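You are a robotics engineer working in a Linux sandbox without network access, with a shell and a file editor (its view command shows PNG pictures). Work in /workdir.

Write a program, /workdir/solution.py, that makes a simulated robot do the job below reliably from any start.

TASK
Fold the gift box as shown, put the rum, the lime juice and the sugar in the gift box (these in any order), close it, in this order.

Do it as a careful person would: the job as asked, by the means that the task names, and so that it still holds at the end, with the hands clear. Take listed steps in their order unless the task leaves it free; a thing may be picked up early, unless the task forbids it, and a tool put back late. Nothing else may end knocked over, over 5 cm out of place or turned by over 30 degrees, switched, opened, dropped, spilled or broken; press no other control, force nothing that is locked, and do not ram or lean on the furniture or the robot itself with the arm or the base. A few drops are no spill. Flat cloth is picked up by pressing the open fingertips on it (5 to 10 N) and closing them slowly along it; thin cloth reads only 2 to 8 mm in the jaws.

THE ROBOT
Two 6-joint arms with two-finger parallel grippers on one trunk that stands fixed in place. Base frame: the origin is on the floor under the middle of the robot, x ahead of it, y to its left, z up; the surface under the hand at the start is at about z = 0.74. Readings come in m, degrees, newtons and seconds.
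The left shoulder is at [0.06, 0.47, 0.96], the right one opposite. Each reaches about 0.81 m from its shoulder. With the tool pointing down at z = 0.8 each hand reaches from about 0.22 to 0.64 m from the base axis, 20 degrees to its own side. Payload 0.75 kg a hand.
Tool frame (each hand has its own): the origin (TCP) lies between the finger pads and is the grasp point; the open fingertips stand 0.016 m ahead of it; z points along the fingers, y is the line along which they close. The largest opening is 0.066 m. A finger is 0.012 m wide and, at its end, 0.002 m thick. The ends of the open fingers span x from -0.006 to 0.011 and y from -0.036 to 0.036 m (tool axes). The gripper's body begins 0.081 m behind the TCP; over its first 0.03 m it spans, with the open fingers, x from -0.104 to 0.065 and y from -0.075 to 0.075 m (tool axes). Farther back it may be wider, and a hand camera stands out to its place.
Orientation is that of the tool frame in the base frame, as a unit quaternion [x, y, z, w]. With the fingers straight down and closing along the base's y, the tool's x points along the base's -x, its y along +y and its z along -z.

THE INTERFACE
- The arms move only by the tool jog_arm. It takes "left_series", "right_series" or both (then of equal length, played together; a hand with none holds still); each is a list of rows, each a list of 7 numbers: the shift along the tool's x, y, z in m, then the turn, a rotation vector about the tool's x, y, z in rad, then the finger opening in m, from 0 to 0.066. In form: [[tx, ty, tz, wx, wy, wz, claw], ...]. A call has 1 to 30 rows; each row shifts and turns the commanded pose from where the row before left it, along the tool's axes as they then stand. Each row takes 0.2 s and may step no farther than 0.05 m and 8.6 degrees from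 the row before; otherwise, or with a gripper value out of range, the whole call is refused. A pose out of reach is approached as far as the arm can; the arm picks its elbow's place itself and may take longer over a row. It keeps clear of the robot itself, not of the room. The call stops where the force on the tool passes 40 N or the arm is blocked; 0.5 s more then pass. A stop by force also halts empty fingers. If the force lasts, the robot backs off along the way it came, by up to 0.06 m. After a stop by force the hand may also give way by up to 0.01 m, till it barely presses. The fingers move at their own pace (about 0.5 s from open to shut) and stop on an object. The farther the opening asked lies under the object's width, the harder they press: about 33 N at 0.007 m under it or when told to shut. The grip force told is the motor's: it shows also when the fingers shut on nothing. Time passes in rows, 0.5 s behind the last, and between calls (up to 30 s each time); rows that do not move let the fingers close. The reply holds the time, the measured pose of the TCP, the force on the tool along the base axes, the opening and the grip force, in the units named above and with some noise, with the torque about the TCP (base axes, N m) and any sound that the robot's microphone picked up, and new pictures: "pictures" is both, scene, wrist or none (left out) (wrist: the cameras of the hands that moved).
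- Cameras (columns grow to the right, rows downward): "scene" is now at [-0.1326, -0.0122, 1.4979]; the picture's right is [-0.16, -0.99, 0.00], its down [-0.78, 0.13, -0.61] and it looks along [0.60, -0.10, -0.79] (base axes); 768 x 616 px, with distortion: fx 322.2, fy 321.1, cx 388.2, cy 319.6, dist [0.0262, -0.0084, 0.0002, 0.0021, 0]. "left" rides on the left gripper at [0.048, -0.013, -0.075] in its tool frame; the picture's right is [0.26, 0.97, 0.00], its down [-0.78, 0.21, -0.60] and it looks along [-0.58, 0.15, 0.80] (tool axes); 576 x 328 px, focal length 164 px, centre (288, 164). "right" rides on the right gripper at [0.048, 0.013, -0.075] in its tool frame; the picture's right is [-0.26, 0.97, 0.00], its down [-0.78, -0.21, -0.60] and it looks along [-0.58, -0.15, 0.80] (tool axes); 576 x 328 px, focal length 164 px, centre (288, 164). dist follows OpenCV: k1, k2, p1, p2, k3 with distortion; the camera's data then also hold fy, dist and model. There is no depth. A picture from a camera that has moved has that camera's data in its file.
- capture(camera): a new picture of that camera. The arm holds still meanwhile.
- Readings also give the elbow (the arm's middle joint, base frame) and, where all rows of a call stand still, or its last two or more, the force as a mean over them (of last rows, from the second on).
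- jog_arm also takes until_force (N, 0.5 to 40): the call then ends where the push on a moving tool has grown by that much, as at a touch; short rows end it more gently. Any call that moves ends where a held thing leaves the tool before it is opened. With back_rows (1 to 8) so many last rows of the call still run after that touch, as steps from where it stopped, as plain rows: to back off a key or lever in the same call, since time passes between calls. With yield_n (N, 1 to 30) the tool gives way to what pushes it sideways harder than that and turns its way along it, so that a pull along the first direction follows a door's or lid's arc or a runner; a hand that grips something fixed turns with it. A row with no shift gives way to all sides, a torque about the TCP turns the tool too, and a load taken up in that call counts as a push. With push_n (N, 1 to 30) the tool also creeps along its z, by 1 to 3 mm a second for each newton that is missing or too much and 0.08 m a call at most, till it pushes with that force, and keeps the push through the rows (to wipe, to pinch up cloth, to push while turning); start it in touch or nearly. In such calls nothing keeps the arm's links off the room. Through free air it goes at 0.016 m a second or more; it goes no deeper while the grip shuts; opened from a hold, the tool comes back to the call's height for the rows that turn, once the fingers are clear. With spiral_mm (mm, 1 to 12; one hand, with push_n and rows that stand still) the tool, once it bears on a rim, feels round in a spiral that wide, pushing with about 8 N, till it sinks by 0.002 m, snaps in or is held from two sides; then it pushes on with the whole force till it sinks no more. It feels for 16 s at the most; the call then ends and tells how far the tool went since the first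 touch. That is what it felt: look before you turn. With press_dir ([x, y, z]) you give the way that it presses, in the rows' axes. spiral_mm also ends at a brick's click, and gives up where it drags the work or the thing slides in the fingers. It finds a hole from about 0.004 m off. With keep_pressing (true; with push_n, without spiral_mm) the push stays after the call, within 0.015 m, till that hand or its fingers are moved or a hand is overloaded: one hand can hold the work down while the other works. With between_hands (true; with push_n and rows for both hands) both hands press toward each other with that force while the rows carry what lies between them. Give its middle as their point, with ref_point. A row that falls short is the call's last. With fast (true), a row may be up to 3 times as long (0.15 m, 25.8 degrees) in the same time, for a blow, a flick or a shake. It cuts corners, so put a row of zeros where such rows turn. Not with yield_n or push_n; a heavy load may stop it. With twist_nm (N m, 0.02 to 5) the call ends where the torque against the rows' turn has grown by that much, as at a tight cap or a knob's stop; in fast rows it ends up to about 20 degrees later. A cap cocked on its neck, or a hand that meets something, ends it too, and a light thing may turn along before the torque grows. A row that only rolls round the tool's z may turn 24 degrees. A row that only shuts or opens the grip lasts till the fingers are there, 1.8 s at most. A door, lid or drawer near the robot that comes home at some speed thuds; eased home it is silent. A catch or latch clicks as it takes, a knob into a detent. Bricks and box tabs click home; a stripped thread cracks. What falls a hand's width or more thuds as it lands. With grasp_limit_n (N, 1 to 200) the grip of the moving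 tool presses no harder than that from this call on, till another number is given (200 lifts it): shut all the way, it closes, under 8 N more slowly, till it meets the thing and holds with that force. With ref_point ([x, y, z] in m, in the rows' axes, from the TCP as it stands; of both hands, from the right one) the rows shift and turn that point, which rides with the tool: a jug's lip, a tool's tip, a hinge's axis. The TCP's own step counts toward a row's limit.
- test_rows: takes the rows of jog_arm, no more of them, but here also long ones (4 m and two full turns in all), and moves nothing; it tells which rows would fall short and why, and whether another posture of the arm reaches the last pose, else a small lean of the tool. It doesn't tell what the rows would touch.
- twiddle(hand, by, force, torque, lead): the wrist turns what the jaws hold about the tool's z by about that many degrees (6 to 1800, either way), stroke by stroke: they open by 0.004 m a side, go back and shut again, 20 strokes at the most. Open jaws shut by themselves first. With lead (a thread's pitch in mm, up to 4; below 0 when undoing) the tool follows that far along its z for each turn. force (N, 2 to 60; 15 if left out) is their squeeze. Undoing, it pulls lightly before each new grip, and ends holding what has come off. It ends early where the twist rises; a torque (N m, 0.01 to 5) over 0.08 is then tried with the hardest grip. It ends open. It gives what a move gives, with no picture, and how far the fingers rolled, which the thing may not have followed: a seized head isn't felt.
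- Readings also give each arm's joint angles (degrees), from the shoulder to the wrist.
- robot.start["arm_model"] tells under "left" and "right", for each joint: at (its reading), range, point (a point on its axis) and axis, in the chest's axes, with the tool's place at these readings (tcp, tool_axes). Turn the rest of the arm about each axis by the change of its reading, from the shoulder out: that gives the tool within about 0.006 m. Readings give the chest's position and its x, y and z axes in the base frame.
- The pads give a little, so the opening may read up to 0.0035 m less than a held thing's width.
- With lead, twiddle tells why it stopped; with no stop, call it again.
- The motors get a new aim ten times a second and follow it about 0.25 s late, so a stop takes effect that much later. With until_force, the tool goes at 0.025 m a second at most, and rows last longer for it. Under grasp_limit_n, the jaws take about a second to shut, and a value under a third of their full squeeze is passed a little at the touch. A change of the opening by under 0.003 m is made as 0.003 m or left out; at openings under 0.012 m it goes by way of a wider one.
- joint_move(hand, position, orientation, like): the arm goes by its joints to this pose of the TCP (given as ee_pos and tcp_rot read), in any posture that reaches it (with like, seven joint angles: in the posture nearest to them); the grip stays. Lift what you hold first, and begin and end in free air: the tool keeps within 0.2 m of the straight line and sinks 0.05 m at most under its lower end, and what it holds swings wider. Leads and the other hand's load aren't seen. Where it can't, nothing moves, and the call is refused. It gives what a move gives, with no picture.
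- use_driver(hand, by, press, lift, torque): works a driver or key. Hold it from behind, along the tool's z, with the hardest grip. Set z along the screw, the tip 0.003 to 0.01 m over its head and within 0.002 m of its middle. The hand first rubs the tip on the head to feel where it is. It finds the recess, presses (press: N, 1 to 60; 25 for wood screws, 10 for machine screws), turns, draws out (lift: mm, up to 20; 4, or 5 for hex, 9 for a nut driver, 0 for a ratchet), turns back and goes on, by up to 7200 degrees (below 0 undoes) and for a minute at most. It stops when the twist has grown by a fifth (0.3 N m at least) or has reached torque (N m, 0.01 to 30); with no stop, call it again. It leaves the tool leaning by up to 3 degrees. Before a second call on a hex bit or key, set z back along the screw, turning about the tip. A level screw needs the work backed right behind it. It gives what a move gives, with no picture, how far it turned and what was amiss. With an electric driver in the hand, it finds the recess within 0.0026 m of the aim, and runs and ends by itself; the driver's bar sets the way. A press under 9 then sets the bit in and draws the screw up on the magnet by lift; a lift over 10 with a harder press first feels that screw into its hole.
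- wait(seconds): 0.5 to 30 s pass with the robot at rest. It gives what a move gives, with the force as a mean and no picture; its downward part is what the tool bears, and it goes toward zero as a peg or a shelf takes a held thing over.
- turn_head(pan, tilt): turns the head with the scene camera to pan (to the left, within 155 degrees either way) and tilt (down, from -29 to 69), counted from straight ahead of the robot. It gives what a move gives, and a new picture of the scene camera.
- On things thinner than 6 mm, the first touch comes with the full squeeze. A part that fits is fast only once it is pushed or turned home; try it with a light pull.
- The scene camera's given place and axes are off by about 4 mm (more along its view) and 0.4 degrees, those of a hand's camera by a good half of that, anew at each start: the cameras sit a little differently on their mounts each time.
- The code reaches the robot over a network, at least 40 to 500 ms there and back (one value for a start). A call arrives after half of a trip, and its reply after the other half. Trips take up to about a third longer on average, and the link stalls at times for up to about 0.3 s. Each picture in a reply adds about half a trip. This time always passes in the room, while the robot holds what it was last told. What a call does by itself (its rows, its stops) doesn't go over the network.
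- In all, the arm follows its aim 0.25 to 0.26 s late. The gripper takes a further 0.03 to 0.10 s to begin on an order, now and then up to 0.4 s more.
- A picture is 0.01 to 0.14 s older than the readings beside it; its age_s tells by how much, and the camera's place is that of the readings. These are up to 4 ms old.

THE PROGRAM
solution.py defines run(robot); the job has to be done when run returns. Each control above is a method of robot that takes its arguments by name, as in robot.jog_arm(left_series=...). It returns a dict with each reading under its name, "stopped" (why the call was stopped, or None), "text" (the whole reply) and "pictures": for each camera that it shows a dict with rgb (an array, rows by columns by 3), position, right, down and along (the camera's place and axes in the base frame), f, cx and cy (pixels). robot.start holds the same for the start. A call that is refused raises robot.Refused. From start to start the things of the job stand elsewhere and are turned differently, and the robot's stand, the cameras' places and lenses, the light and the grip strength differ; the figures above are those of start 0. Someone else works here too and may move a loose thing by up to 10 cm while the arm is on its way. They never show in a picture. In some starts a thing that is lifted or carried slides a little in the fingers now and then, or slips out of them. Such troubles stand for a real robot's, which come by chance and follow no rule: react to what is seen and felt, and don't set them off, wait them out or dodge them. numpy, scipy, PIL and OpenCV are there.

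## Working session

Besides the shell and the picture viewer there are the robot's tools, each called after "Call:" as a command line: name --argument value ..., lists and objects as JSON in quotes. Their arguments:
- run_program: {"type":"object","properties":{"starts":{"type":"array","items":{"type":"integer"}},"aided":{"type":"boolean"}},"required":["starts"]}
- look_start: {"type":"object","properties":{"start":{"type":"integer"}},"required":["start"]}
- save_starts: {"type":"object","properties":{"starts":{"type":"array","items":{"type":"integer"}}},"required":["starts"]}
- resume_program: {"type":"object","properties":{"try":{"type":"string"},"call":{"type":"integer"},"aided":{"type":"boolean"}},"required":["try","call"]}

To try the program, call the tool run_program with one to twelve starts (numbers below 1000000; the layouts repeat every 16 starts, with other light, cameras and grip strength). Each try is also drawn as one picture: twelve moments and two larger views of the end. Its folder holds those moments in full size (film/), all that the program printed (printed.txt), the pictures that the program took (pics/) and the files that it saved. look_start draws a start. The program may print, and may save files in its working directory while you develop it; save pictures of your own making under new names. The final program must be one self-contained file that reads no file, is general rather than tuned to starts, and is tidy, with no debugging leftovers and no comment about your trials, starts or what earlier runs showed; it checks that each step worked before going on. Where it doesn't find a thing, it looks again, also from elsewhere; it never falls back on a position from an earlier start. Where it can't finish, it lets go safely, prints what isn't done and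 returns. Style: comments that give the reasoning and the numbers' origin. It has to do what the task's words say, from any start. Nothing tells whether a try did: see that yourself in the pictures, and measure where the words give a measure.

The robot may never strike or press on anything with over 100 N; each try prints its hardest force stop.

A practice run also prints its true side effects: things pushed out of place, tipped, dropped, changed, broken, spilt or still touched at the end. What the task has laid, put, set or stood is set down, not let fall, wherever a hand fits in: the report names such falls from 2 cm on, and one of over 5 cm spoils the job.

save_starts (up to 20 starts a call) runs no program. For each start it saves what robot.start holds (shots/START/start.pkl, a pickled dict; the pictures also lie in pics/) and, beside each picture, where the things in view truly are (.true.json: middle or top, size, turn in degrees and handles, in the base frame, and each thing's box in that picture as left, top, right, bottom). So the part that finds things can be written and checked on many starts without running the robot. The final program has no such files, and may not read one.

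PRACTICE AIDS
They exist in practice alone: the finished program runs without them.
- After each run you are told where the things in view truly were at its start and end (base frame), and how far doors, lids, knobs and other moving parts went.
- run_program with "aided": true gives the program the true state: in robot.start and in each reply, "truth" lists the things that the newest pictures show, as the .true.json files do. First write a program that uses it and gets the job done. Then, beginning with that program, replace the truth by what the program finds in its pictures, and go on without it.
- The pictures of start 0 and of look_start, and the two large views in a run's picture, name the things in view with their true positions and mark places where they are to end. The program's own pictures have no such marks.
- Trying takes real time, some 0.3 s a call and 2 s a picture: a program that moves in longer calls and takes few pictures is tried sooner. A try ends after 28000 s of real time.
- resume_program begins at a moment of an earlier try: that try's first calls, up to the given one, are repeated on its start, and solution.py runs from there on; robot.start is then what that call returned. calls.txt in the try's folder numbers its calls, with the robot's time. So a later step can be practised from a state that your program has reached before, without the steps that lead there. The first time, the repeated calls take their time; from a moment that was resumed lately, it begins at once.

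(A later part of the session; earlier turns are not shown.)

```bash
cd /workdir && sed -n 1,430p dev/job.py
```

```text
# ------------------------------------------------------------------------------------------------------------ The job
# The places below come from the blank's measures in blank_panels: the sides' creases lie at u = +-91.5, those of the
# front and back walls at v = +-96.7, all walls are 53 high, and the lid is 183 long and reaches to u = +-87.2.
# Gripped, one board reads 2 to 4 mm and the double front wall 8 to 9.5 mm. A crease takes about 0.1 N m, that is 2 to 5 N
# at a fingertip, while the loose box slides under 2 to 3 N: so one hand holds it whenever the other folds.

U, V, UP = np.eye(3)
OWN = {"left": 1, "right": -1}  # the sign of y on each hand's own side
SIDE = {1: "far", -1: "near"}  # su, the sign of u, tells the two sides apart; sv tells front from back


def spin(axis, degrees):
    return turn(np.asarray(axis, float) * np.radians(degrees))


def spot(x, y, yaw=0.0):
    """A pose on the table."""
    return frame(spin(UP, yaw), [x, y, TABLE])


def lifted(pose, height):
    return frame(pos=height / 1000 * UP) @ pose


def tool(lean_u, lean_v, az):
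    """Orientation with the wrist leaning by these degrees toward +u and +v; the fingers close toward azimuth az."""
    z = -unit([np.tan(np.radians(lean_u)), np.tan(np.radians(lean_v)), 1])
    y = np.array([np.cos(np.radians(az)), np.sin(np.radians(az)), 0])
    y = unit(y - z * (y @ z))
    return np.c_[np.cross(y, z), y, z]


def astride(out, side, roll, lean):
    """Orientation that closes across a crease: finger `side` is the outer one, the wrist is rolled outward by
    `roll` and leans along the crease (toward UP x out) by `lean` degrees."""
    y = side * out
    return spin(np.cross(UP, out), roll) @ spin(out, -lean) @ np.c_[np.cross(y, -UP), y, -UP]


def heel(rot):
    """From the middle of a fingertip to its lower corner (mm); the tip spans -6 to 11 mm along the tool's x."""
    return rot[:, 0] * np.clip(2.5 - 100 * rot[2, 0], -6, 11)


def radial(out, degrees, r, off=0.0):
    """The point r along a panel that is folded up by this angle, and off its middle plane on the outer side."""
    c, s = np.cos(np.radians(degrees)), np.sin(np.radians(degrees))
    return out * (r * c + off * s) + UP * (r * s - off * c)


def need(condition, otherwise):
    if not condition:
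        raise Stop(otherwise)


class Bench:
    """What all steps share: places in the box's axes, looking, parking, and moving the box."""

    def __init__(self, robot):
        self.robot, self.body = robot, Body(robot)
        self.arms, self.eye = self.body.arms, Tracker(self.body)
        # edge is the table's, once seen; states are the ways the creases may stand if the step at hand is broken off.
        self.edge, self.attempt, self.states = None, 0, [{}]

    def at(self, place, rot):
        """Pose for a place (mm) and an orientation in the box's axes."""
        return self.eye.box @ frame(rot, np.array(place, float) / 1000)

    def on(self, panel, place, rot, angles):
        """Pose that rides on a panel, given in the flat blank's coordinates (mm), for these changed angles."""
        return folded(self.eye.box, self.eye.angles | angles)[panel] @ frame(rot, np.array(place, float) / 1000)

    def where(self, hand):
        return apply(inverse(self.eye.box), self.arms[hand].pose[:3, 3]) * 1000

    def force(self, force):
        """A force or a shift in the box's axes, in those of the base."""
        return self.eye.box[:3, :3] @ np.asarray(force, float)

    def holds(self, hand, least, most):
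        """Whether the fingers have stopped between these openings (mm)."""
        return least < self.arms[hand].width * 1000 < most

    def rise(self, hand, height):
        """Lifts the hand straight up, till it is at least this high over the table."""
        pose = self.arms[hand].aim
        if pose[2, 3] < TABLE + height / 1000 - 0.002:
            self.body.move(hand, [frame(pose[:3, :3], [*pose[:2, 3], TABLE + height / 1000])], 0.015)

    def over(self, hand, pose, opening, height=85):
        """Brings the hand over a pose, above the walls."""
        self.rise(hand, height)
        self.body.swing(hand, frame(pose[:3, :3], [*pose[:2, 3], TABLE + height / 1000]), opening / 1000)

    def park(self, hand, x=0.33, y=0.42):
        """Takes the hand aside, where it hides nothing of the box from the scene camera."""
        pose = frame(tool(0, 0, 90), [x, OWN[hand] * y, TABLE + 0.22])
        if gap(self.arms[hand].aim, pose)[0] > 0.03:
            self.rise(hand, 110)
            self.body.swing(hand, pose)
            self.body.anchor(hand)

    def release(self, hand, by=12):
        self.body.grip(hand, min(OPEN, self.arms[hand].width + by / 1000), grasp_limit_n=200)

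    def withdraw(self):
        """Lets go and takes both hands away, each first backward along its fingers; the one that holds the box goes last."""
        self.body.carrying = None
        for hand in sorted(HANDS, key=lambda hand: hand != self.body.last):
            arm = self.arms[hand]
            for move in (lambda: self.release(hand, 45) if arm.width > 0.001 else None,
                         lambda: self.body.move(hand, [arm.aim @ frame(pos=-0.04 * UP)], 0.01), lambda: self.park(hand)):
                try:
                    move()
                except (Stop, self.robot.Refused) as stop:
                    print("on the way back:", stop)

    def settle(self, hand, pose, within=0.0012):
        """Corrects for where the joints' friction left the hand."""
        arm = self.arms[hand]
        self.body.move(hand, [pose], 0.008)
        for _ in range(2):
            miss = pose[:3, 3] - arm.pose[:3, 3]
            if np.linalg.norm(miss[:2]) < within:
                break
            self.body.move(hand, [frame(pos=miss * [0.8, 0.8, 0]) @ arm.aim] * 2)

    def look(self, camera, options=({},)):
        """Measures the box anew with this camera, or failing that with the scene camera."""
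        self.eye.loosen()
        seen = self.eye.look(camera, None, 3, options) or self.eye.look("scene", None, 3, options)
        need(seen, "the box isn't seen where it was")

    def locate(self):
        """Finds the box anew, from other places of the hands and the head if need be."""
        yaws = np.degrees(yaw_of(self.eye.box)) + np.arange(-60, 61, 4)
        for x, y, pan in ((0.33, 0.42, 0), (0.25, 0.6, 12), (0.45, 0.62, -12)):
            for hand in HANDS:
                self.park(hand, x, y)
            self.robot.turn_head(pan=pan, tilt=55)
            if self.eye.search(yaws, self.states):
                return
        raise Stop("the box isn't found")

    def calibrate(self):
        """Shows the blank to each hand's camera in six postures, which tells the joints' zero errors."""
        if self.attempt:
            self.eye = Tracker(self.body)
            self.locate()
        before = self.eye.box
        for hand, s in OWN.items():
            seen = 0
            # Places (mm), leans and turns that set every joint differently; they are gone through again if need be.
            for i, (x, y, z, lean_u, lean_v, az) in enumerate(2 * (
                    (300, 130, 150, 15, 0, 50), (340, 220, 120, 0, 0, 0), (350, 100, 110, 0, 30, 0),
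                    (400, 130, 110, -25, 10, 80), (430, 180, 100, 0, 10, 20), (330, 40, 100, -10, 35, -20))):
                if i >= 6 and seen >= 5:
                    break
                rot = tool(lean_u, s * lean_v, 90 + s * (az - 90))
                self.body.swing(hand, frame(rot, [x / 1000, s * y / 1000, TABLE + z / 1000]), OPEN)
                seen += self.eye.look(hand, tries=6)
            self.park(hand)
            need(seen >= 4, f"the {hand} camera doesn't show the blank")
        view = self.eye.capture("scene")
        need(self.eye.look("scene", view) and gap(before, self.eye.box)[0] < 0.025, "the blank was moved meanwhile")
        self.edge = table_edge(view, self.eye.camera("scene", view, self.eye.state))

    def hold(self, hand, u, v, lean_u=-10, lean_v=30, force=10):
        """Pins the board down with the shut fingers; the wrist leans away from the other hand."""
        rot = tool(lean_u, OWN[hand] * lean_v, 90)
        pose = self.at(np.array([u, v, 3.0]) - heel(rot), rot)
        self.over(hand, pose, 0)
        self.body.move(hand, [lifted(pose, 10)], 0.012)
        self.body.move(hand, [pose], 0.003, push=-3 * UP)
        self.body.press(hand, -force * UP)
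        log('      pin', hand, force, self.arms[hand].force, float(np.linalg.norm(self.arms[hand].force)))

    def slide(self, goal, force=6):
        """Drags the blank to the goal pose with a fingertip of each hand."""
        # The fingertips slip a little, so the drag is repeated, and each time a larger miss (mm) will do.
        for within in (8, 8, 10, 12, 15, 20):
            for hand in HANDS:
                self.park(hand)
            self.eye.loosen(0.01, 0.05)
            self.look("scene")
            shift, angle = gap(self.eye.box, goal)
            if shift < within / 1000 and angle < 0.4 * within:
                return
            # One finger on the front wall (or the floor, once that wall is up) and one on the lid, both near x = 0.38,
            # where the arms reach best.
            flat = self.eye.angles["front wall"] < 20
            for hand, v, lean in (("left", 130, 15) if flat else ("left", 10, 0), ("right", -200, 15)):
                x = apply(self.eye.box, v / 1000 * V)[0]
                self.hold(hand, np.clip((0.38 - x) * 1000, -60, 60), v, lean_u=0, lean_v=lean, force=force)
            start, tips = self.eye.box, {hand: arm.aim for hand, arm in self.arms.items()}
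            n = int(np.clip(max(shift / 0.006, angle / 1.5), 4, 30))
            shifts = [blend(start, goal, s) @ inverse(start) for s in np.linspace(0, 1, n + 1)[1:]]
            drag = lambda tip: 0.4 * unit((shifts[-1] @ tip - tip)[:3, 3]) - UP
            self.body.together(**{hand: ([m @ tip for m in shifts], [force * drag(tip)] * n) for hand, tip in tips.items()})
            self.eye.place(goal)
        raise Stop("the blank doesn't slide to its place")

    def take_front(self):
        """The left hand grips the double front wall."""
        pose = lambda: self.at([0, 93.3, 14], astride(V, 1, 0, 0))
        if not (self.holds("left", 6, 11) and gap(self.arms["left"].pose, pose())[0] < 0.015):
            self.over("left", pose(), 40)
            self.look("left")
            self.body.move("left", [pose()], 0.01)
            self.body.grip("left", 0, 5, grasp_limit_n=200)
            need(self.holds("left", 6, 11), "the fingers missed the front wall")

    def carry(self, goal):
        """Drags the box by its front wall, and keeps hold of it."""
        self.take_front()
        grip = inverse(self.eye.box) @ self.arms["left"].aim
        goal = frame(goal[:3, :3], [*goal[:2, 3], self.eye.box[2, 3]])
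        shares = np.linspace(0, 1, 4 + int(gap(self.eye.box, goal)[1] / 3))[1:]
        self.body.move("left", [blend(self.eye.box, goal, s) @ grip for s in shares], 0.01)
        self.eye.place(self.arms["left"].pose @ inverse(grip))

    def work_place(self, x=0.362, inside=0.09, y=0.07):
        """Where the box lies for the work: at x, but with its middle this far inside the table's edge.

        There both hands reach all of the blank, and it stays clear of the card that stands behind it."""
        return spot(max(x, self.edge + inside), y)

    def first_place(self):
        """The near side is folded farther out, where its ear lies on the table and the hand clears the robot's plate."""
        return self.work_place(0.403 + 0.006 * min(self.attempt, 2), 0.135, 0.075) @ frame(spin(UP, -1))


class Tray(Bench):
    """Folds the sides, the ears and the front wall."""

    def pinch(self, su, hover, squeeze, inward, down=11, upto=42):
        """Lifts a flat side: one finger presses the floor by the crease, the other takes the side's edge and rolls up.

        No finger gets under board that lies flat, but the jaws just span the side's 53 mm. The outer fingertip hovers
        this far (mm) over the table while the jaws squeeze and the hand pushes inward (N). Tells whether the grip held."""
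        hand, arm, body = "left", self.arms["left"], self.body
        out, side, edge, opening = su * U, 1, np.array([su * 144.7, 74, 0]), 61
        rot = lambda tilt: spin(np.cross(UP, out), tilt) @ astride(out, side, 0, 0)
        # Places are those of the outer fingertip.
        pose = lambda place, tilt: self.at(place - side * opening / 2 * rot(tilt)[:, 1], rot(tilt))
        tip = lambda finger: apply(inverse(self.eye.box) @ arm.pose, finger * side * arm.width / 2 * V) * 1000
        self.over(hand, pose(edge, 0), opening, 75)
        body.move(hand, [pose(edge + 12 * out + 35 * UP, 0)], 0.012, grasp_limit_n=200)
        self.look(hand)
        opening = arm.width * 1000

        def touch(place, tilt, force):
            body.move(hand, [pose(place, tilt)], 0.003, push=-3 * UP)
            body.press(hand, -force * UP, 3)

        # The cameras can't give heights to a tenth of a millimetre, so the board and the table are felt in turn.
        self.settle(hand, pose(edge + 1 * out + 10 * UP, 0))
        touch(edge + 1 * out + 2 * UP, 0, 6)
        board = tip(-1)[2]
        log('      inner', tip(-1), tip(1))
        body.move(hand, [pose(edge + 7 * out + 8 * UP, 6)], 0.004)
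        touch(edge + 7 * out - UP, 6, 6)
        table = tip(1)[2]
        log('      outer', tip(-1), tip(1))
        body.move(hand, [pose(edge - 2 * out + table * UP, 6)], 0.002, push=self.force(-2 * UP - 4 * out))
        log('      slid', tip(-1), tip(1))
        # The roll at which the inner fingertip bears on the board and the outer one meets its 3 mm edge.
        level, trim = np.degrees(np.arcsin((board - table - hover) / opening)), 0.0
        for _ in range(4):
            place = tip(1) * [1, 1, 0] + (table + hover) * UP
            body.move(hand, [pose(place, level + trim)] * 2, push=self.force(-down * UP - 2 * out))
            miss = level - np.degrees(np.arcsin((tip(-1) - tip(1))[2] / opening))
            log('      set', tip(-1), tip(1), level, '%.2f' % miss, arm.force)
            if abs(miss) < 0.25:
                break
            trim += miss
        body.press(hand, self.force(-down * UP - inward * out), 1)
        body.grip(hand, 0, 6, grasp_limit_n=squeeze)
        log('      shut', tip(-1), tip(1), arm.width * 1000)
        if self.holds(hand, 48, 65):
            pivot, opening, angles = tip(-1), arm.width * 1000, np.linspace(0, upto, 15)[1:]
            arc = lambda t: pivot + 2 * np.sin(np.radians(t)) * UP + radial(out, t - level, opening)
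            body.trace(hand, [pose(arc(t), level + trim - t) for t in angles],
                       [self.force(-down * (1 - t / 150) * UP - inward * (1 - t / 80) * out) for t in angles])
        log('      rolled', tip(-1), tip(1), arm.force, arm.width * 1000)
        held = self.holds(hand, 42, 65)
        body.move(hand, [lifted(arm.aim, 6)] * 2, opening=min(OPEN, arm.width + 0.006), grasp_limit_n=200)
        body.grip(hand, OPEN, 1)
        body.move(hand, [self.at([*self.where(hand)[:2], 70], rot(-0.6 * upto))], 0.012)
        return held

    def sweep(self, su, start=17, upto=168):
        """Folds a side over, from the angle that the pinch leaves, with the inner face of the outer finger.

        From 168 degrees the side springs back to upright. Tells whether it was under the finger."""
        hand, body = "left", self.body
        out, side, crease, width = su * U, -su, np.array([su * 91.5, 50, 1.5]), 53.2
        roll, lean = (10, 20) if su > 0 else (8, 0)

        def pose(angle, start, shift=np.zeros(3)):
            """The fingertip reaches past the side's edge: at first as far as the table allows, later by 11 mm."""
            rho = np.interp(angle, [50, 130], [roll, 0])
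            rot = astride(out, side, rho, lean)
            depth = np.clip((radial(out, start, width, 1.5)[2] - 2) / np.cos(np.radians(roll)), 6, 15)
            depth = np.interp(angle, [start, 70], [depth, 11])
            tip = radial(out, angle, width, 1.5) - depth * radial(out, max(angle, 90 - rho), 1)
            return self.at(crease + tip + shift - heel(rot) - 33 * side * rot[:, 1], rot)

        def push(angle):
            return self.force(radial(out, angle + 90, 1.2 + angle / 40) - out * np.interp(angle, [35, 70], [3, 0]))

        self.over(hand, pose(25, 25, 10 * out), 66, 90)
        body.move(hand, [pose(25, 25, 10 * out + 60 * UP)], 0.012, grasp_limit_n=200)
        self.look(hand)
        body.move(hand, [pose(start, start, shift) for shift in (10 * out + 25 * UP, 10 * out, 2 * out)], 0.006)
        body.move(hand, [pose(start, start)] * 3, push=push(start))
        angles = np.arange(start, upto + 1, 3)[1:]
        body.trace(hand, [pose(a, start) for a in angles], [push(a) for a in angles])
        # The board resists more toward the end, and the soft arm lags by that: push on till the finger is there.
        lag = lambda: 1000 * (self.arms[hand].pose - pose(angles[-1], start))[2, 3]
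        first = lag()
        for more in (1.6, 2.2, 2.8):
            snap('      swept')
            log('        lag', lag(), self.where(hand), self.arms[hand].force)
            if lag() < 3.5 or self.arms[hand].force[2] > 24:
                break
            body.move(hand, [pose(angles[-1], start)] * 2, push=more * push(angles[-1]))
        self.robot.wait(seconds=1)
        body.move(hand, [pose(a, start) for a in np.arange(upto, 70, -9)])
        self.rise(hand, 90)
        # With nothing to push against, the finger would have sunk below its path.
        return first > -1.5

    def fold_side(self, su):
        """The right hand pins the floor while the left lifts a side and folds it over."""
        wall, *ears = (SIDE[su] + part for part in (" side", " front ear", " back ear"))
        standing = {wall: 92} | dict.fromkeys(ears, -40)
        self.states = [standing, *({wall: angle} | dict.fromkeys(ears, 0) for angle in (10, 55))]
        self.slide(self.first_place() if su < 0 else self.work_place(inside=0.055, y=0.085))
        self.hold("right", -su * 10, -85, -su * 8, force=15)
        # Whether the edge stays in the jaws turns on tenths of a millimetre and on the grip's strength, so hover, squeeze
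        # and push vary from pinch to pinch. After a failure the side may be lifted already, and the sweep comes first.
        for recipe in [None] * bool(self.attempt) + [(0.2, 9, 5), (0.0, 11, 6), (0.5, 8, 7), (0.2, 12, 5), (0.0, 9, 8)]:
            if recipe:
                held = self.pinch(su, *recipe)
                self.eye.expect(6, {wall: 20 if held else 4})
                if not held:
                    continue
            if self.sweep(su):
                self.eye.expect(5, standing)
                return
        raise Stop("the side doesn't come up")

    def tuck_ear(self, su, sv):
        """Takes an ear of a standing side by its faces, 36 mm from its crease, and swings it inward to 145 degrees."""
        body, wall = self.body, SIDE[su] + " side"
        ear, hand = SIDE[su] + (" front ear" if sv > 0 else " back ear"), "left" if sv > 0 else "right"
        # At the far back ear the wrist leans a little toward its own shoulder, which eases the reach.
        lean = (-5, -6) if su > 0 > sv else (0, 0)

        def pose(stand, angle):
            panel = folded(np.eye(4), {wall: stand, ear: angle})[ear]
            place = apply(panel, np.array([su * 131.5, sv * 129.1, 1.5]) / 1000) * 1000
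            return self.at(place, tool(*lean, np.degrees(np.arctan2(*(-su * sv * panel[1::-1, 2])))))

        self.over(hand, pose(self.eye.angles[wall], self.eye.angles[ear]), 55)
        self.look(hand, [{ear: a} for a in (-30, 0, 30, 75)] if self.attempt and self.eye.angles[ear] > 0 else [{}])
        stand, start = self.eye.angles[wall], self.eye.angles[ear]
        body.move(hand, [lifted(pose(stand, start), 25), pose(stand, start)], 0.01, opening=0.045)
        # A light grip lets the ear slide in the pads where the hand's arc isn't quite its own.
        body.grip(hand, 0, 6, grasp_limit_n=6)
        need(self.holds(hand, 1, 8), "the fingers missed the ear")
        self.eye.expect(4, {ear: 75})
        lean_out = lambda a: np.interp(a, [50, 110], [min(stand, 80), min(stand, 86)])
        body.move(hand, [pose(lean_out(a), a) for a in np.arange(start, 148, 5)])
        need(self.holds(hand, 1, 8), "the ear slipped from the fingers")
        body.move(hand, [pose(min(stand, 88), a) for a in np.arange(145, 79, -5)])
        self.release(hand, 22)
        self.rise(hand, 85)

    def pinch_ear(self, su):
        """Squeezes a tucked front ear toward its side, so that it comes to rest behind the front wall's crease."""
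        body, rot = self.body, astride(su * U, -su, 0, 0)
        # The outer finger stands this far outside the side's middle, and the fingers' rear edge is at v.
        pose = lambda outside, v, opening: self.at([su * (91.5 + outside - opening / 2), v + 11, 37], rot)
        way = (9, 122, 50), (9, 75, 50), (3, 58, 30), (1.5, 55, 15)
        self.over("left", pose(*way[0]), 50, 75)
        self.look("left")
        body.move("left", [pose(*way[0])], 0.01, grasp_limit_n=200)
        for place in (*way[1:], way[2], way[1], (9, 100, 50)):
            body.move("left", [pose(*place)] * 2, 0.004, opening=place[2] / 1000, gradually=True)
        self.rise("left", 85)
        self.eye.expect(3, {SIDE[su] + " front ear": 88})

    def tuck_ears(self, sv):
        """One hand pins the far end of the blank while the other tucks both ears of its own end."""
        self.slide(self.work_place(0.37, 0.07, 0.078))
        self.hold("right" if sv > 0 else "left", 0, -sv * 125)
        for su in (1, -1):
            if (su, sv) not in self.done:
                self.tuck_ear(su, sv)
                self.done.add((su, sv))
        for su in (-1, 1) if sv > 0 else ():
            self.pinch_ear(su)

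    def front_pose(self, v, z, roll, opening=0.0, lean=0.0):
        """The inner fingertip of the left hand is at (v, z)."""
        rot = astride(V, 1, roll, -lean)
        return self.at(np.array([12, v, z]) + rot[:, 1] * opening / 2, rot)

    def take_near_side(self):
        """The right hand grips the near side and sets it upright; gives the pose of that grip."""
        rot = astride(-U, -1, 0, 22)
        pose = lambda stand, back=0: self.at(np.array([-91.5, -15, 1.5]) + radial(-U, stand, 37.2) - back * rot[:, 2], rot)
        self.over("right", pose(self.eye.angles["near side"], 45), 50)
        self.look("right")
        stand = self.eye.angles["near side"]
        self.body.move("right", [pose(stand, 30), pose(stand)], 0.01, opening=0.035)
        self.body.grip("right", 0, 6, grasp_limit_n=200)
        need(self.holds("right", 1, 6), "the fingers missed the near side")
        self.body.move("right", [pose(90)] * 2)
        return pose(90)

    def lift_front(self):
        """Raises the straight front wall by its end, 111 mm from the crease; gives the way on for the left hand."""
        body, pose = self.body, self.front_pose
        overlap = lambda a: np.interp(a, [10, 60, 90], [8, 13, 20])
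```

```bash
cd /workdir && sed -n 430,800p dev/job.py
```

```text
        overlap = lambda a: np.interp(a, [10, 60, 90], [8, 13, 20])
        tip = lambda a: np.array([0, 96.7, 1.5]) + radial(V, a, 111, 4) - overlap(a) * radial(V, max(a, 72), 1)
        held = self.take_near_side()
        self.over("left", pose(228, 35, 35), 0, 125)
        body.move("left", [pose(228, 35, 35)], 0.012)
        self.look("left")
        start = self.eye.angles["front wall"]
        if start < 20:
            # Lifted by its side, the blank lets a fingertip under the wall's end.
            body.move("left", [pose(222, 4, 42)], 0.008)
            body.move("right", [lifted(held, 30)], 0.006)
            snap("      tipped", "left"); snap("      tipped"); log('        ', self.where("left"), self.where("right"))
            body.move("left", [pose(212, 3, 42), pose(200, 5, 42)], 0.003, push=self.force(-2.5 * V))
            snap("      under", "left"); snap("      under"); log('        ', self.where("left"), self.where("right"))
            body.move("right", [held], 0.005)
        body.press("right", -8 * UP)
        angles = np.arange(max(10, start - 25), 91, 2.5)
        body.trace("left", [pose(*tip(a)[1:], np.interp(a, [10, 50, 90], [42, 35, 22])) for a in angles],
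                   [self.force(-np.interp(a, [20, 50], [4, 1.5]) * V) for a in angles])
        snap("      lifted")
        return (84, 92, 22, 0), (70, 86, 22, 22), (61, 74, 22, 54), (57, 60, 22, 52)

    def catch_front(self):
        """Comes down astride a front wall that has sprung half open; gives the way on for the left hand."""
        self.take_near_side()
        self.body.press("right", -8 * UP)
        self.over("left", self.front_pose(90, 100, 35, 66), 66, 100)
        self.look("left")
        return (90, 78, 35, 66), (80, 72, 35, 60), (62, 60, 25, 52)

    def fold_front(self):
        """Raises the front wall and rolls its inner half over the ears, till both tabs click into the floor.

        The outer finger keeps the wall upright while the inner one leads the inner wall down and back."""
        body, pose, creases = self.body, self.front_pose, ("front wall", "wall top", "inner wall")
        stages = (5, 5, 0), (50, 0, 0), (50, 35, 3), (50, 55, 38), (52, 34, 72), (90, 76, 103)
        self.states = [dict(zip(creases, angles)) for angles in stages]
        self.slide(self.work_place())
        if self.eye.angles["front wall"] < 75:
            body.clicks = 0
        way = self.lift_front() if self.eye.angles["inner wall"] < 35 else self.catch_front()
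        self.eye.expect(6, dict(zip(creases, (52, 34, 72))))
        # Stations of front_pose along the arc of the inner wall's end.
        for place in (*way, (58, 47, 18, 46), (62, 35, 10, 38, 7), (68, 24, 4, 32, 14), (74, 18, 0, 28, 20)):
            body.move("left", [pose(*place)], 0.004, opening=place[3] / 1000, gradually=True, grasp_limit_n=200)
            snap('      way %s'%(place,)); log('        ', self.where("left"), self.arms["left"].force)
        # The tabs scrape over the floor and jam there, unless the inner finger lifts the wall a little as it pushes.
        for _ in range(3):
            body.grip("left", 0, 4, grasp_limit_n=200)
            snap('      shut', "left")
            body.move("left", [pose(86, self.where("left")[2] + 5, 8, 12, 20)] * 4)
            snap('      lifted', "left")
            if self.holds("left", 6, 10):
                break
            body.grip("left", 0.027)
            body.move("left", [pose(78, 10, 0, 27, 20)], 0.004)
        need(self.holds("left", 6, 10), "the inner wall isn't between the fingers")
        body.move("left", [pose(88.5, self.where("left")[2] - 3, -2, 9, 20)] * 4)
        snap('      low', "left")
        self.release("right", 25)
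        self.eye.expect(0, dict(zip(creases, (90, 82, 99))))
        self.eye.expect(0, {f"{side} {part}": 90 for side in SIDE.values() for part in ("side", "front ear")})
        if body.clicks < 2:
            self.press_ridge()
        self.park("right")
        self.release("left", 25)
        self.rise("left", 85)

    def press_ridge(self):
        """While the left hand holds the tabs over their slots, a right fingertip presses them home."""
        body, rot = self.body, tool(-6, -24, 0)
        ridge = lambda: self.at(np.array([-68, 93.5, 57]) - 2.5 * rot[:, 0], rot)
        on_ridge = lambda: self.where("right")[2] > 46
        for _ in range(3):
            self.over("right", ridge(), 0, 95)
            self.eye.loosen(0.006, 0.03)
            self.look("right")
            self.settle("right", lifted(ridge(), 8))
            body.grip("left", 0, 2, grasp_limit_n=8)
            body.move("right", [ridge()], 0.003, push=-4 * UP)
            # The force read holds up to 15 N of friction besides, so more would come near the stop at 40 N.
            for force in (9, 12, 14):
                if body.clicks < 2 and on_ridge():
                    body.press("right", -force * UP)
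                    snap('      press %d' % force, "left"); log('        ', self.where("right"), self.arms["right"].force, self.arms["left"].width * 1000)
            if body.clicks >= 2 or on_ridge():
                break
        body.move("right", [lifted(ridge(), 15), frame(pos=self.force([0, -0.06, 0.05])) @ ridge()], 0.008)
        # A click that falls between two moves isn't counted, so in the end one has to do.
        need(body.clicks >= (2 if self.attempt < 2 else 1), "the tabs didn't click home")

    def flatten_ear(self, su):
        """Pushes a back ear on till it lies against its side, so that it no longer springs out against the back wall."""
        body, hand, rot = self.body, "right", astride(-V, -1, 30, 0)

        def pose(angle):
            along = np.array([-su * np.sin(np.radians(angle)), -np.cos(np.radians(angle)), 0])
            centre = np.array([su * 91.5, -93.1, 53]) + 42 * along - 10 * su * np.cross(along, UP)
            return self.at(centre + 15 * rot[:, 2] - 2.5 * rot[:, 0], rot)

        self.carry(self.work_place())
        self.over(hand, pose(50), 0)
        self.look(hand)
        body.move(hand, [pose(50)], 0.01)
        angles = np.arange(55, 176, 5)
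        body.trace(hand, [pose(a) for a in angles], [self.force(su * np.clip((a - 150) / 10, 0, 1) * U) for a in angles])
        self.robot.wait(seconds=3)
        body.move(hand, [pose(a) for a in np.arange(175, 69, -10)] + [lifted(pose(70), 45)])
        self.eye.expect(0, {SIDE[su] + " back ear": 100})


class Lid(Tray):
    """Folds the wings, the flap and the back wall, and closes the box."""

    def tipped(self, degrees):
        """Change of the box's pose when it is tipped forward about its front edge."""
        edge = self.at([0, 98.2, 0], np.eye(3))
        return edge @ frame(spin(U, -degrees)) @ inverse(edge)

    def behind(self, tip, roll=45):
        """The shut right fingertips are at this place, with the wrist leaning back."""
        rot = astride(-V, -1, roll, 0)
        return self.at(np.array(tip) - 2.5 * rot[:, 0], rot)

    def raise_back_wall(self):
        """The left hand tips the box so that the right fingertips get under the back wall, and lowers it as they push.

        The ears stop the wall when upright. Held there, its crease takes a set, and it comes to rest at 35 to 50 degrees."""
        body, self.states = self.body, [{"back wall": wall} for wall in (48, 36, 18, 0)]
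        self.park("right")
        self.carry(self.work_place())
        held, start = self.arms["left"].aim, max(self.eye.angles["back wall"] - 8, 0)
        tilt = lambda wall: np.interp(wall, [0, 92], [42, 8])

        def pose(wall, off=0):
            tip = np.array([0, -96.7, 1.5]) + radial(-V, wall, 42, 2 + off)
            return self.tipped(tilt(wall)) @ self.behind(tip, np.interp(wall, [0, 92], [120, 50]))

        def swing_wall(angles, force):
            push = [self.force(radial(-V, a + tilt(a) + 90, force * (0.2 + a / 115))) for a in angles]
            body.together(left=([self.tipped(tilt(a)) @ held for a in angles], [-f for f in push]),
                          right=([pose(a) for a in angles], push))

        clear = lambda wall: frame(pos=self.force(-0.28 * V)) @ pose(wall, 30)
        body.swing("right", clear(start), 0)
        self.look("right")
        body.move("left", [self.tipped(t) @ held for t in np.linspace(0, tilt(start), 12)[1:]], 0.01)
        snap('      tipped')
        body.move("right", [pose(start, 30)])
        snap('      in')
        body.move("right", [pose(start)], 0.006)
        snap('      touch')
        swing_wall(np.linspace(start, 92, 30), 5)
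        snap('      up'); log('        ', self.arms["right"].pose[:3, 3] * 1000 - pose(92)[:3, 3] * 1000, self.arms["right"].force, self.arms["left"].force)
        self.robot.wait(seconds=20)
        swing_wall(np.linspace(92, 30, 14), 0)
        body.move("right", [pose(30, 30), clear(30)])
        body.move("left", [self.tipped(t) @ held for t in np.linspace(tilt(30), 0, 10)[1:]] + [held], 0.01)
        self.park("right")
        self.eye.expect(6, {"lid": self.eye.angles["lid"]})
        self.look("scene", self.states)
        need(self.eye.angles["back wall"] > 27, "the back wall doesn't stay up")

    def look_at_lid(self, options=({},)):
        """The right camera measures the box and the slope of the lid, which any touch changes."""
        self.eye.expect(4, {crease: self.eye.angles[crease] for crease in ("back wall", "lid")})
        self.eye.loosen(0.004, 0.04)
        self.look("right", options)

    def slope_lid(self):
        """A wing or the flap can only be gripped while the lid stands off the table."""
        if self.eye.angles["back wall"] + self.eye.angles["lid"] < 25:
            self.raise_back_wall()
        self.take_front()

    def fold_wing(self, su):
        """Takes a wing from behind by its faces and turns it up to 140 degrees, from where it springs back to 74."""
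        body, hand, wing = self.body, "right", SIDE[su] + " wing"
        rot = spin(UP, su * (15 + 5 * su)) @ np.c_[-U, UP, V]
        pose = lambda a, back=0: self.on(wing, [su * 121, -304 - back, 1.5], rot, {wing: a})
        self.slope_lid()
        self.states = [{wing: a, "back wall": wall} for a in (0, 35, 74) for wall in (36, 15, 0)]
        body.swing(hand, pose(self.eye.angles[wing], 90), 0.05)
        self.look_at_lid(self.states if self.attempt else [{}])
        start = self.eye.angles[wing]
        body.move(hand, [pose(start)], 0.012)
        body.grip(hand, 0, 4, grasp_limit_n=200)
        need(self.holds(hand, 0.8, 6), "the fingers missed the wing")
        self.eye.expect(6, {wing: 74})
        body.move(hand, [pose(a) for a in np.arange(start, 141, 5)])
        self.robot.wait(seconds=2)
        need(self.holds(hand, 0.8, 6), "the wing slipped from the fingers")
        body.move(hand, [pose(a) for a in np.arange(140, 70, -6)])
        body.grip(hand, 0.03, 2)
        body.move(hand, [pose(70, 90)], 0.015)

    def fold_flap(self):
        """Takes the flap by its faces, lays the lid down while turning it up, and folds it on to 142 degrees."""
        body, hand = self.body, "right"
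        creases = "back wall", "lid", "flap"
        pose = lambda angles, back=0: self.on("flap", [0, -358 - back, 1.5], np.c_[-U, UP, V], dict(zip(creases, angles)))
        now = lambda: np.array([self.eye.angles[crease] for crease in creases])
        if self.eye.angles["flap"] > 68:
            return
        self.slope_lid()
        self.states = [{"flap": a, "back wall": wall} for a in (84, 45, 0) for wall in (4, 20, 36)]
        body.swing(hand, pose(now(), 55), 0.05)
        self.look_at_lid()
        body.move(hand, [pose(now())], 0.012)
        body.grip(hand, 0, 4, grasp_limit_n=200)
        need(self.holds(hand, 0.8, 6), "the fingers missed the flap")
        stations = [now(), (25, 0, 50), (2, 0, 110), (2, 0, 85)]
        for a, b in zip(stations, stations[1:]):
            body.move(hand, [pose(step) for step in np.linspace(a, b, int(np.abs(np.subtract(a, b)).max() / 3) + 2)[1:]])
            snap('      station')
        need(self.holds(hand, 0.8, 6), "the flap slipped from the fingers")
        # The outer finger stays on the flap while the inner one lifts away.
        rot = astride(-V, -1, 3, 0)
        crease = np.array([0, -332.6, 1.5])
        swept = lambda angle, opening: self.at(crease + radial(-V, angle, 33, 1.5) + opening / 2 * rot[:, 1], rot)
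        body.move(hand, [swept(88, 3)], 0.004)
        body.move(hand, [swept(92, 66)], 0.011, opening=OPEN)
        angles = np.arange(92, 143, 3)
        body.trace(hand, [swept(a, 66) for a in angles], [self.force(radial(-V, a + 90, 1.2 + a / 40)) for a in angles])
        self.robot.wait(seconds=1)
        snap('      swept')
        body.move(hand, [swept(a, 66) for a in np.arange(140, 79, -8)])
        self.rise(hand, 120)
        self.park(hand)
        self.look("scene", self.states[:6])
        need(self.eye.angles["flap"] > 68, "the flap doesn't stay up")

    def crease_wing(self, su):
        """Folds a standing wing nearly flat: one fingertip pins the lid to the table, the other rolls the wing over.

        A wing goes into the box only if it stands at 88 degrees or more, and that takes a bend to 166."""
        body, arm, wing = self.body, self.arms["right"], SIDE[su] + " wing"

        def pose(inner, roll=0.0, opening=66.0):
            rot = astride(su * U, -1, -roll, 0)
            return self.at(inner - opening / 2 * rot[:, 1] - 2.5 * rot[:, 0], rot)

        def over_lid(wall, inside=46, above=0):
            lid = folded(np.eye(4), {"back wall": wall})["lid"]
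            return pose(apply(lid, np.array([su * (87.2 - inside), -262, 3]) / 1000) * 1000 + above * UP)

        def jaws(angle):
            """Roll and opening that put the outer fingertip on the wing's back, 26 mm from the crease."""
            across, _, up = radial(U, angle, 26, 1.5) + [87.2 - su * pivot[0], 0, -1.5]
            return np.degrees(np.arctan2(up, across)), np.hypot(across, up)

        # A wing that has been pressed down again is first folded anew.
        if self.eye.angles[wing] < 55:
            self.fold_wing(su)
        self.states = [{wing: a} for a in (96, 74, 35, 0)]
        self.take_front()
        self.rise("right", 100)
        body.swing("right", over_lid(self.eye.angles["back wall"], 34, 100), OPEN)
        self.look_at_lid()
        wall = max(self.eye.angles["back wall"], 0)
        down = [over_lid(a, above=10) for a in np.linspace(wall, 0, 2 + int(wall / 8))]
        body.move("right", [over_lid(wall, 34, 70), over_lid(wall, 36, 32), *down], 0.01, grasp_limit_n=200)
        body.move("right", [over_lid(0)], 0.003, push=-4 * UP)
        body.press("right", -10 * UP)
        pivot = apply(inverse(self.eye.box) @ arm.pose, [0.0025, arm.width / 2, 0]) * 1000
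        way = [(0, 66), (18, 60), *map(jaws, (100, 120, 140, min(166 + 2 * self.attempt, 172)))]
        for roll, opening in way[1:]:
            body.move("right", [pose(pivot, roll, opening)], 0.002, opening=opening / 1000, gradually=True, push=-10 * UP)
        snap('      rolled', "right"); log('        ', apply(inverse(self.eye.box) @ arm.pose, [[0.0025, arm.width / 2, 0], [0.0025, -arm.width / 2, 0]]).ravel() * 1000, arm.force)
        self.robot.wait(seconds=3)
        for roll, opening in way[-3::-1]:
            body.move("right", [pose(pivot, roll, opening)], 0.004, opening=opening / 1000, gradually=True, push=-6 * UP)
        body.move("right", [over_lid(0, 44, 11), over_lid(0, 38, 65), over_lid(0, 95, 110)], 0.012)
        self.eye.angles["back wall"] = 0.0
        self.look_at_lid(self.states[:2])
        need(self.eye.angles[wing] > 87, "the wing doesn't stay upright")

    def crease_lid(self):
        """The left hand tips the box to let the right fingers under the lid's end, then pins the back wall while they lift.

        With this crease set, the open lid stands steeply, clear of the card behind, and tips forward when pushed."""
        body, self.states = self.body, [{"back wall": wall, "lid": lid} for wall, lid in ((0, 28), (0, 12), (0, 0), (20, 0))]
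        crease = np.array([0, -149.6, 1.5])
        under = lambda a: self.behind(crease + radial(-V, a, 183, 3) - 25 * radial(-V, max(a, 65), 1), 42)
        self.park("right")
        self.carry(self.work_place())
        held, start = self.arms["left"].aim, self.eye.angles["lid"] - 3
        first = lambda: frame(pos=self.force(-0.03 * V)) @ self.tipped(8) @ under(start)
        body.swing("right", lifted(first(), 70), 0)
        self.look("right")
        body.move("left", [self.tipped(8) @ held], 0.02)
        body.move("right", [first(), self.tipped(8) @ under(start), under(start + 20)], 0.01)
        body.move("left", [held] * 3)
        snap('      under')
        self.release("left", 25)
        self.hold("left", 0, -126, 0, 37, 14)
        snap('      pinned'); log('        ', self.where("left"), self.arms["left"].force)
        body.move("right", [under(a) for a in np.linspace(start + 20, 72, 22)])
        snap('      lift')
        self.robot.wait(seconds=10)
        body.move("right", [under(a) for a in np.arange(70, 10, -5)])
        body.move("right", [frame(pos=self.force([0, -0.05, 0.02])) @ self.arms["right"].aim])
        for hand in HANDS:
            self.park(hand)
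        self.look("scene", self.states)
        need(self.eye.angles["lid"] > 17, "the lid doesn't stay up")

    def on_lid(self, wall, lid, reach=10, off=0.0):
        """The shut right fingertips stand on the lid's outer face, this far from its crease."""
        panel = folded(np.eye(4), {"back wall": wall, "lid": lid})["lid"]
        tip = apply(panel, np.array([0, -149.6 - reach, -2 - off]) / 1000)
        return self.behind(tip * 1000, np.interp(wall + lid, [90, 180], [55, 30]))

    def lid_push(self, stations):
        """The right hand's path through stations: angles of back wall and lid, push forward and down (N)."""
        return ([self.on_lid(wall, lid) for wall, lid, _, _ in stations],
                [self.force(ahead * V - down * UP) for _, _, ahead, down in stations])

    def lid_shut(self):
        """From above, a gaping lid hardly changes the outline; seen from high in front, both its corners stand out.

        Back wall and lid make 166 degrees when the flap rests on the front wall, and 180 when the box is shut. A gape
        under 4 degrees lies within the outline of the sides, so the limit is midway between 166 and 176."""
        self.over("left", self.at([0, 130, 0], tool(0, 35, -15)), 0, 185)
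        self.look("left", [{"back wall": 88, "lid": lid} for lid in (93, 78, 60)])
        snap('      checked', "left"); log('        ', self.eye.angles["back wall"], self.eye.angles["lid"])
        self.park("left")
        return self.eye.angles["back wall"] + self.eye.angles["lid"] > 171

    def close(self):
        """The right fingertips push the back wall upright and the lid forward; the left hand steers the flap in.

        The wings pass the back ears only while the back wall stands at 84 degrees or more."""
        body = self.body
        self.states = [{"back wall": wall, "lid": lid} for wall, lid in ((88, 93), (86, 75), (55, 42), (47, 36))]
        now = lambda: (self.eye.angles["back wall"], self.eye.angles["lid"])
        if sum(now()) < 130:
            self.carry(self.work_place())
            self.release("left", 30)
            self.rise("left", 90)
        elif self.lid_shut():
            return

        def corner(gape, reach, roll, opening):
            """The left hand's inner fingertip lies this far from the hinge of a lid that gapes by this angle."""
            rot = astride(V, 1, max(roll - gape, -4), 0)
            tip = np.array([0, -100.4, 54.3]) + radial(V, gape, reach, -1.5) - 2.5 * rot[:, 0]
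            return box @ frame(rot, (tip + opening / 2 * rot[:, 1]) / 1000)

        box = self.eye.box
        # The left fingers first back the front wall, so that the push from behind doesn't shove the box away.
        body.swing("left", corner(9, 228, 45, 0), 0)
        self.eye.loosen(0.005, 0.05)
        self.look("left")
        box = self.eye.box
        body.move("left", [corner(-4, 212, 40, 0), corner(-4, 200.5, 40, 0)], 0.008)
        body.swing("right", lifted(self.on_lid(*now(), off=60), 30), 0)
        self.look("right")
        wall, lid = now()
        body.move("right", [self.on_lid(wall, lid, off=10)], 0.01)
        upright, pushed = (85, lid, 2, 0), (86, 52, 2, 3)
        stations = np.vstack([np.linspace((wall, lid, 0, 0), upright, 14), np.linspace(upright, pushed, 6)])
        body.trace("right", *self.lid_push(stations))
        snap('      raised'); log('        ', self.where("right"))
        body.move("left", [corner(gape, 228, 38, 0) for gape in (0, 18, 36, 52)], 0.02)
        snap('      left up')
        body.move("left", [corner(52, 162, 38, 66)], opening=OPEN)
        # Stations: the left hand's corner(), its push back and down (N), the right hand's lid_push(), and the rows. The jaws
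        # span the lid's front corner and squeeze the flap till it passes behind the front wall; then both hands press home.
        last = (52, 162, 38, 66)
        for grip, back, down, push, rows in (((24, 156, 38, 66), 0, 0.5, (86, 70, 2, 3), 14),
```

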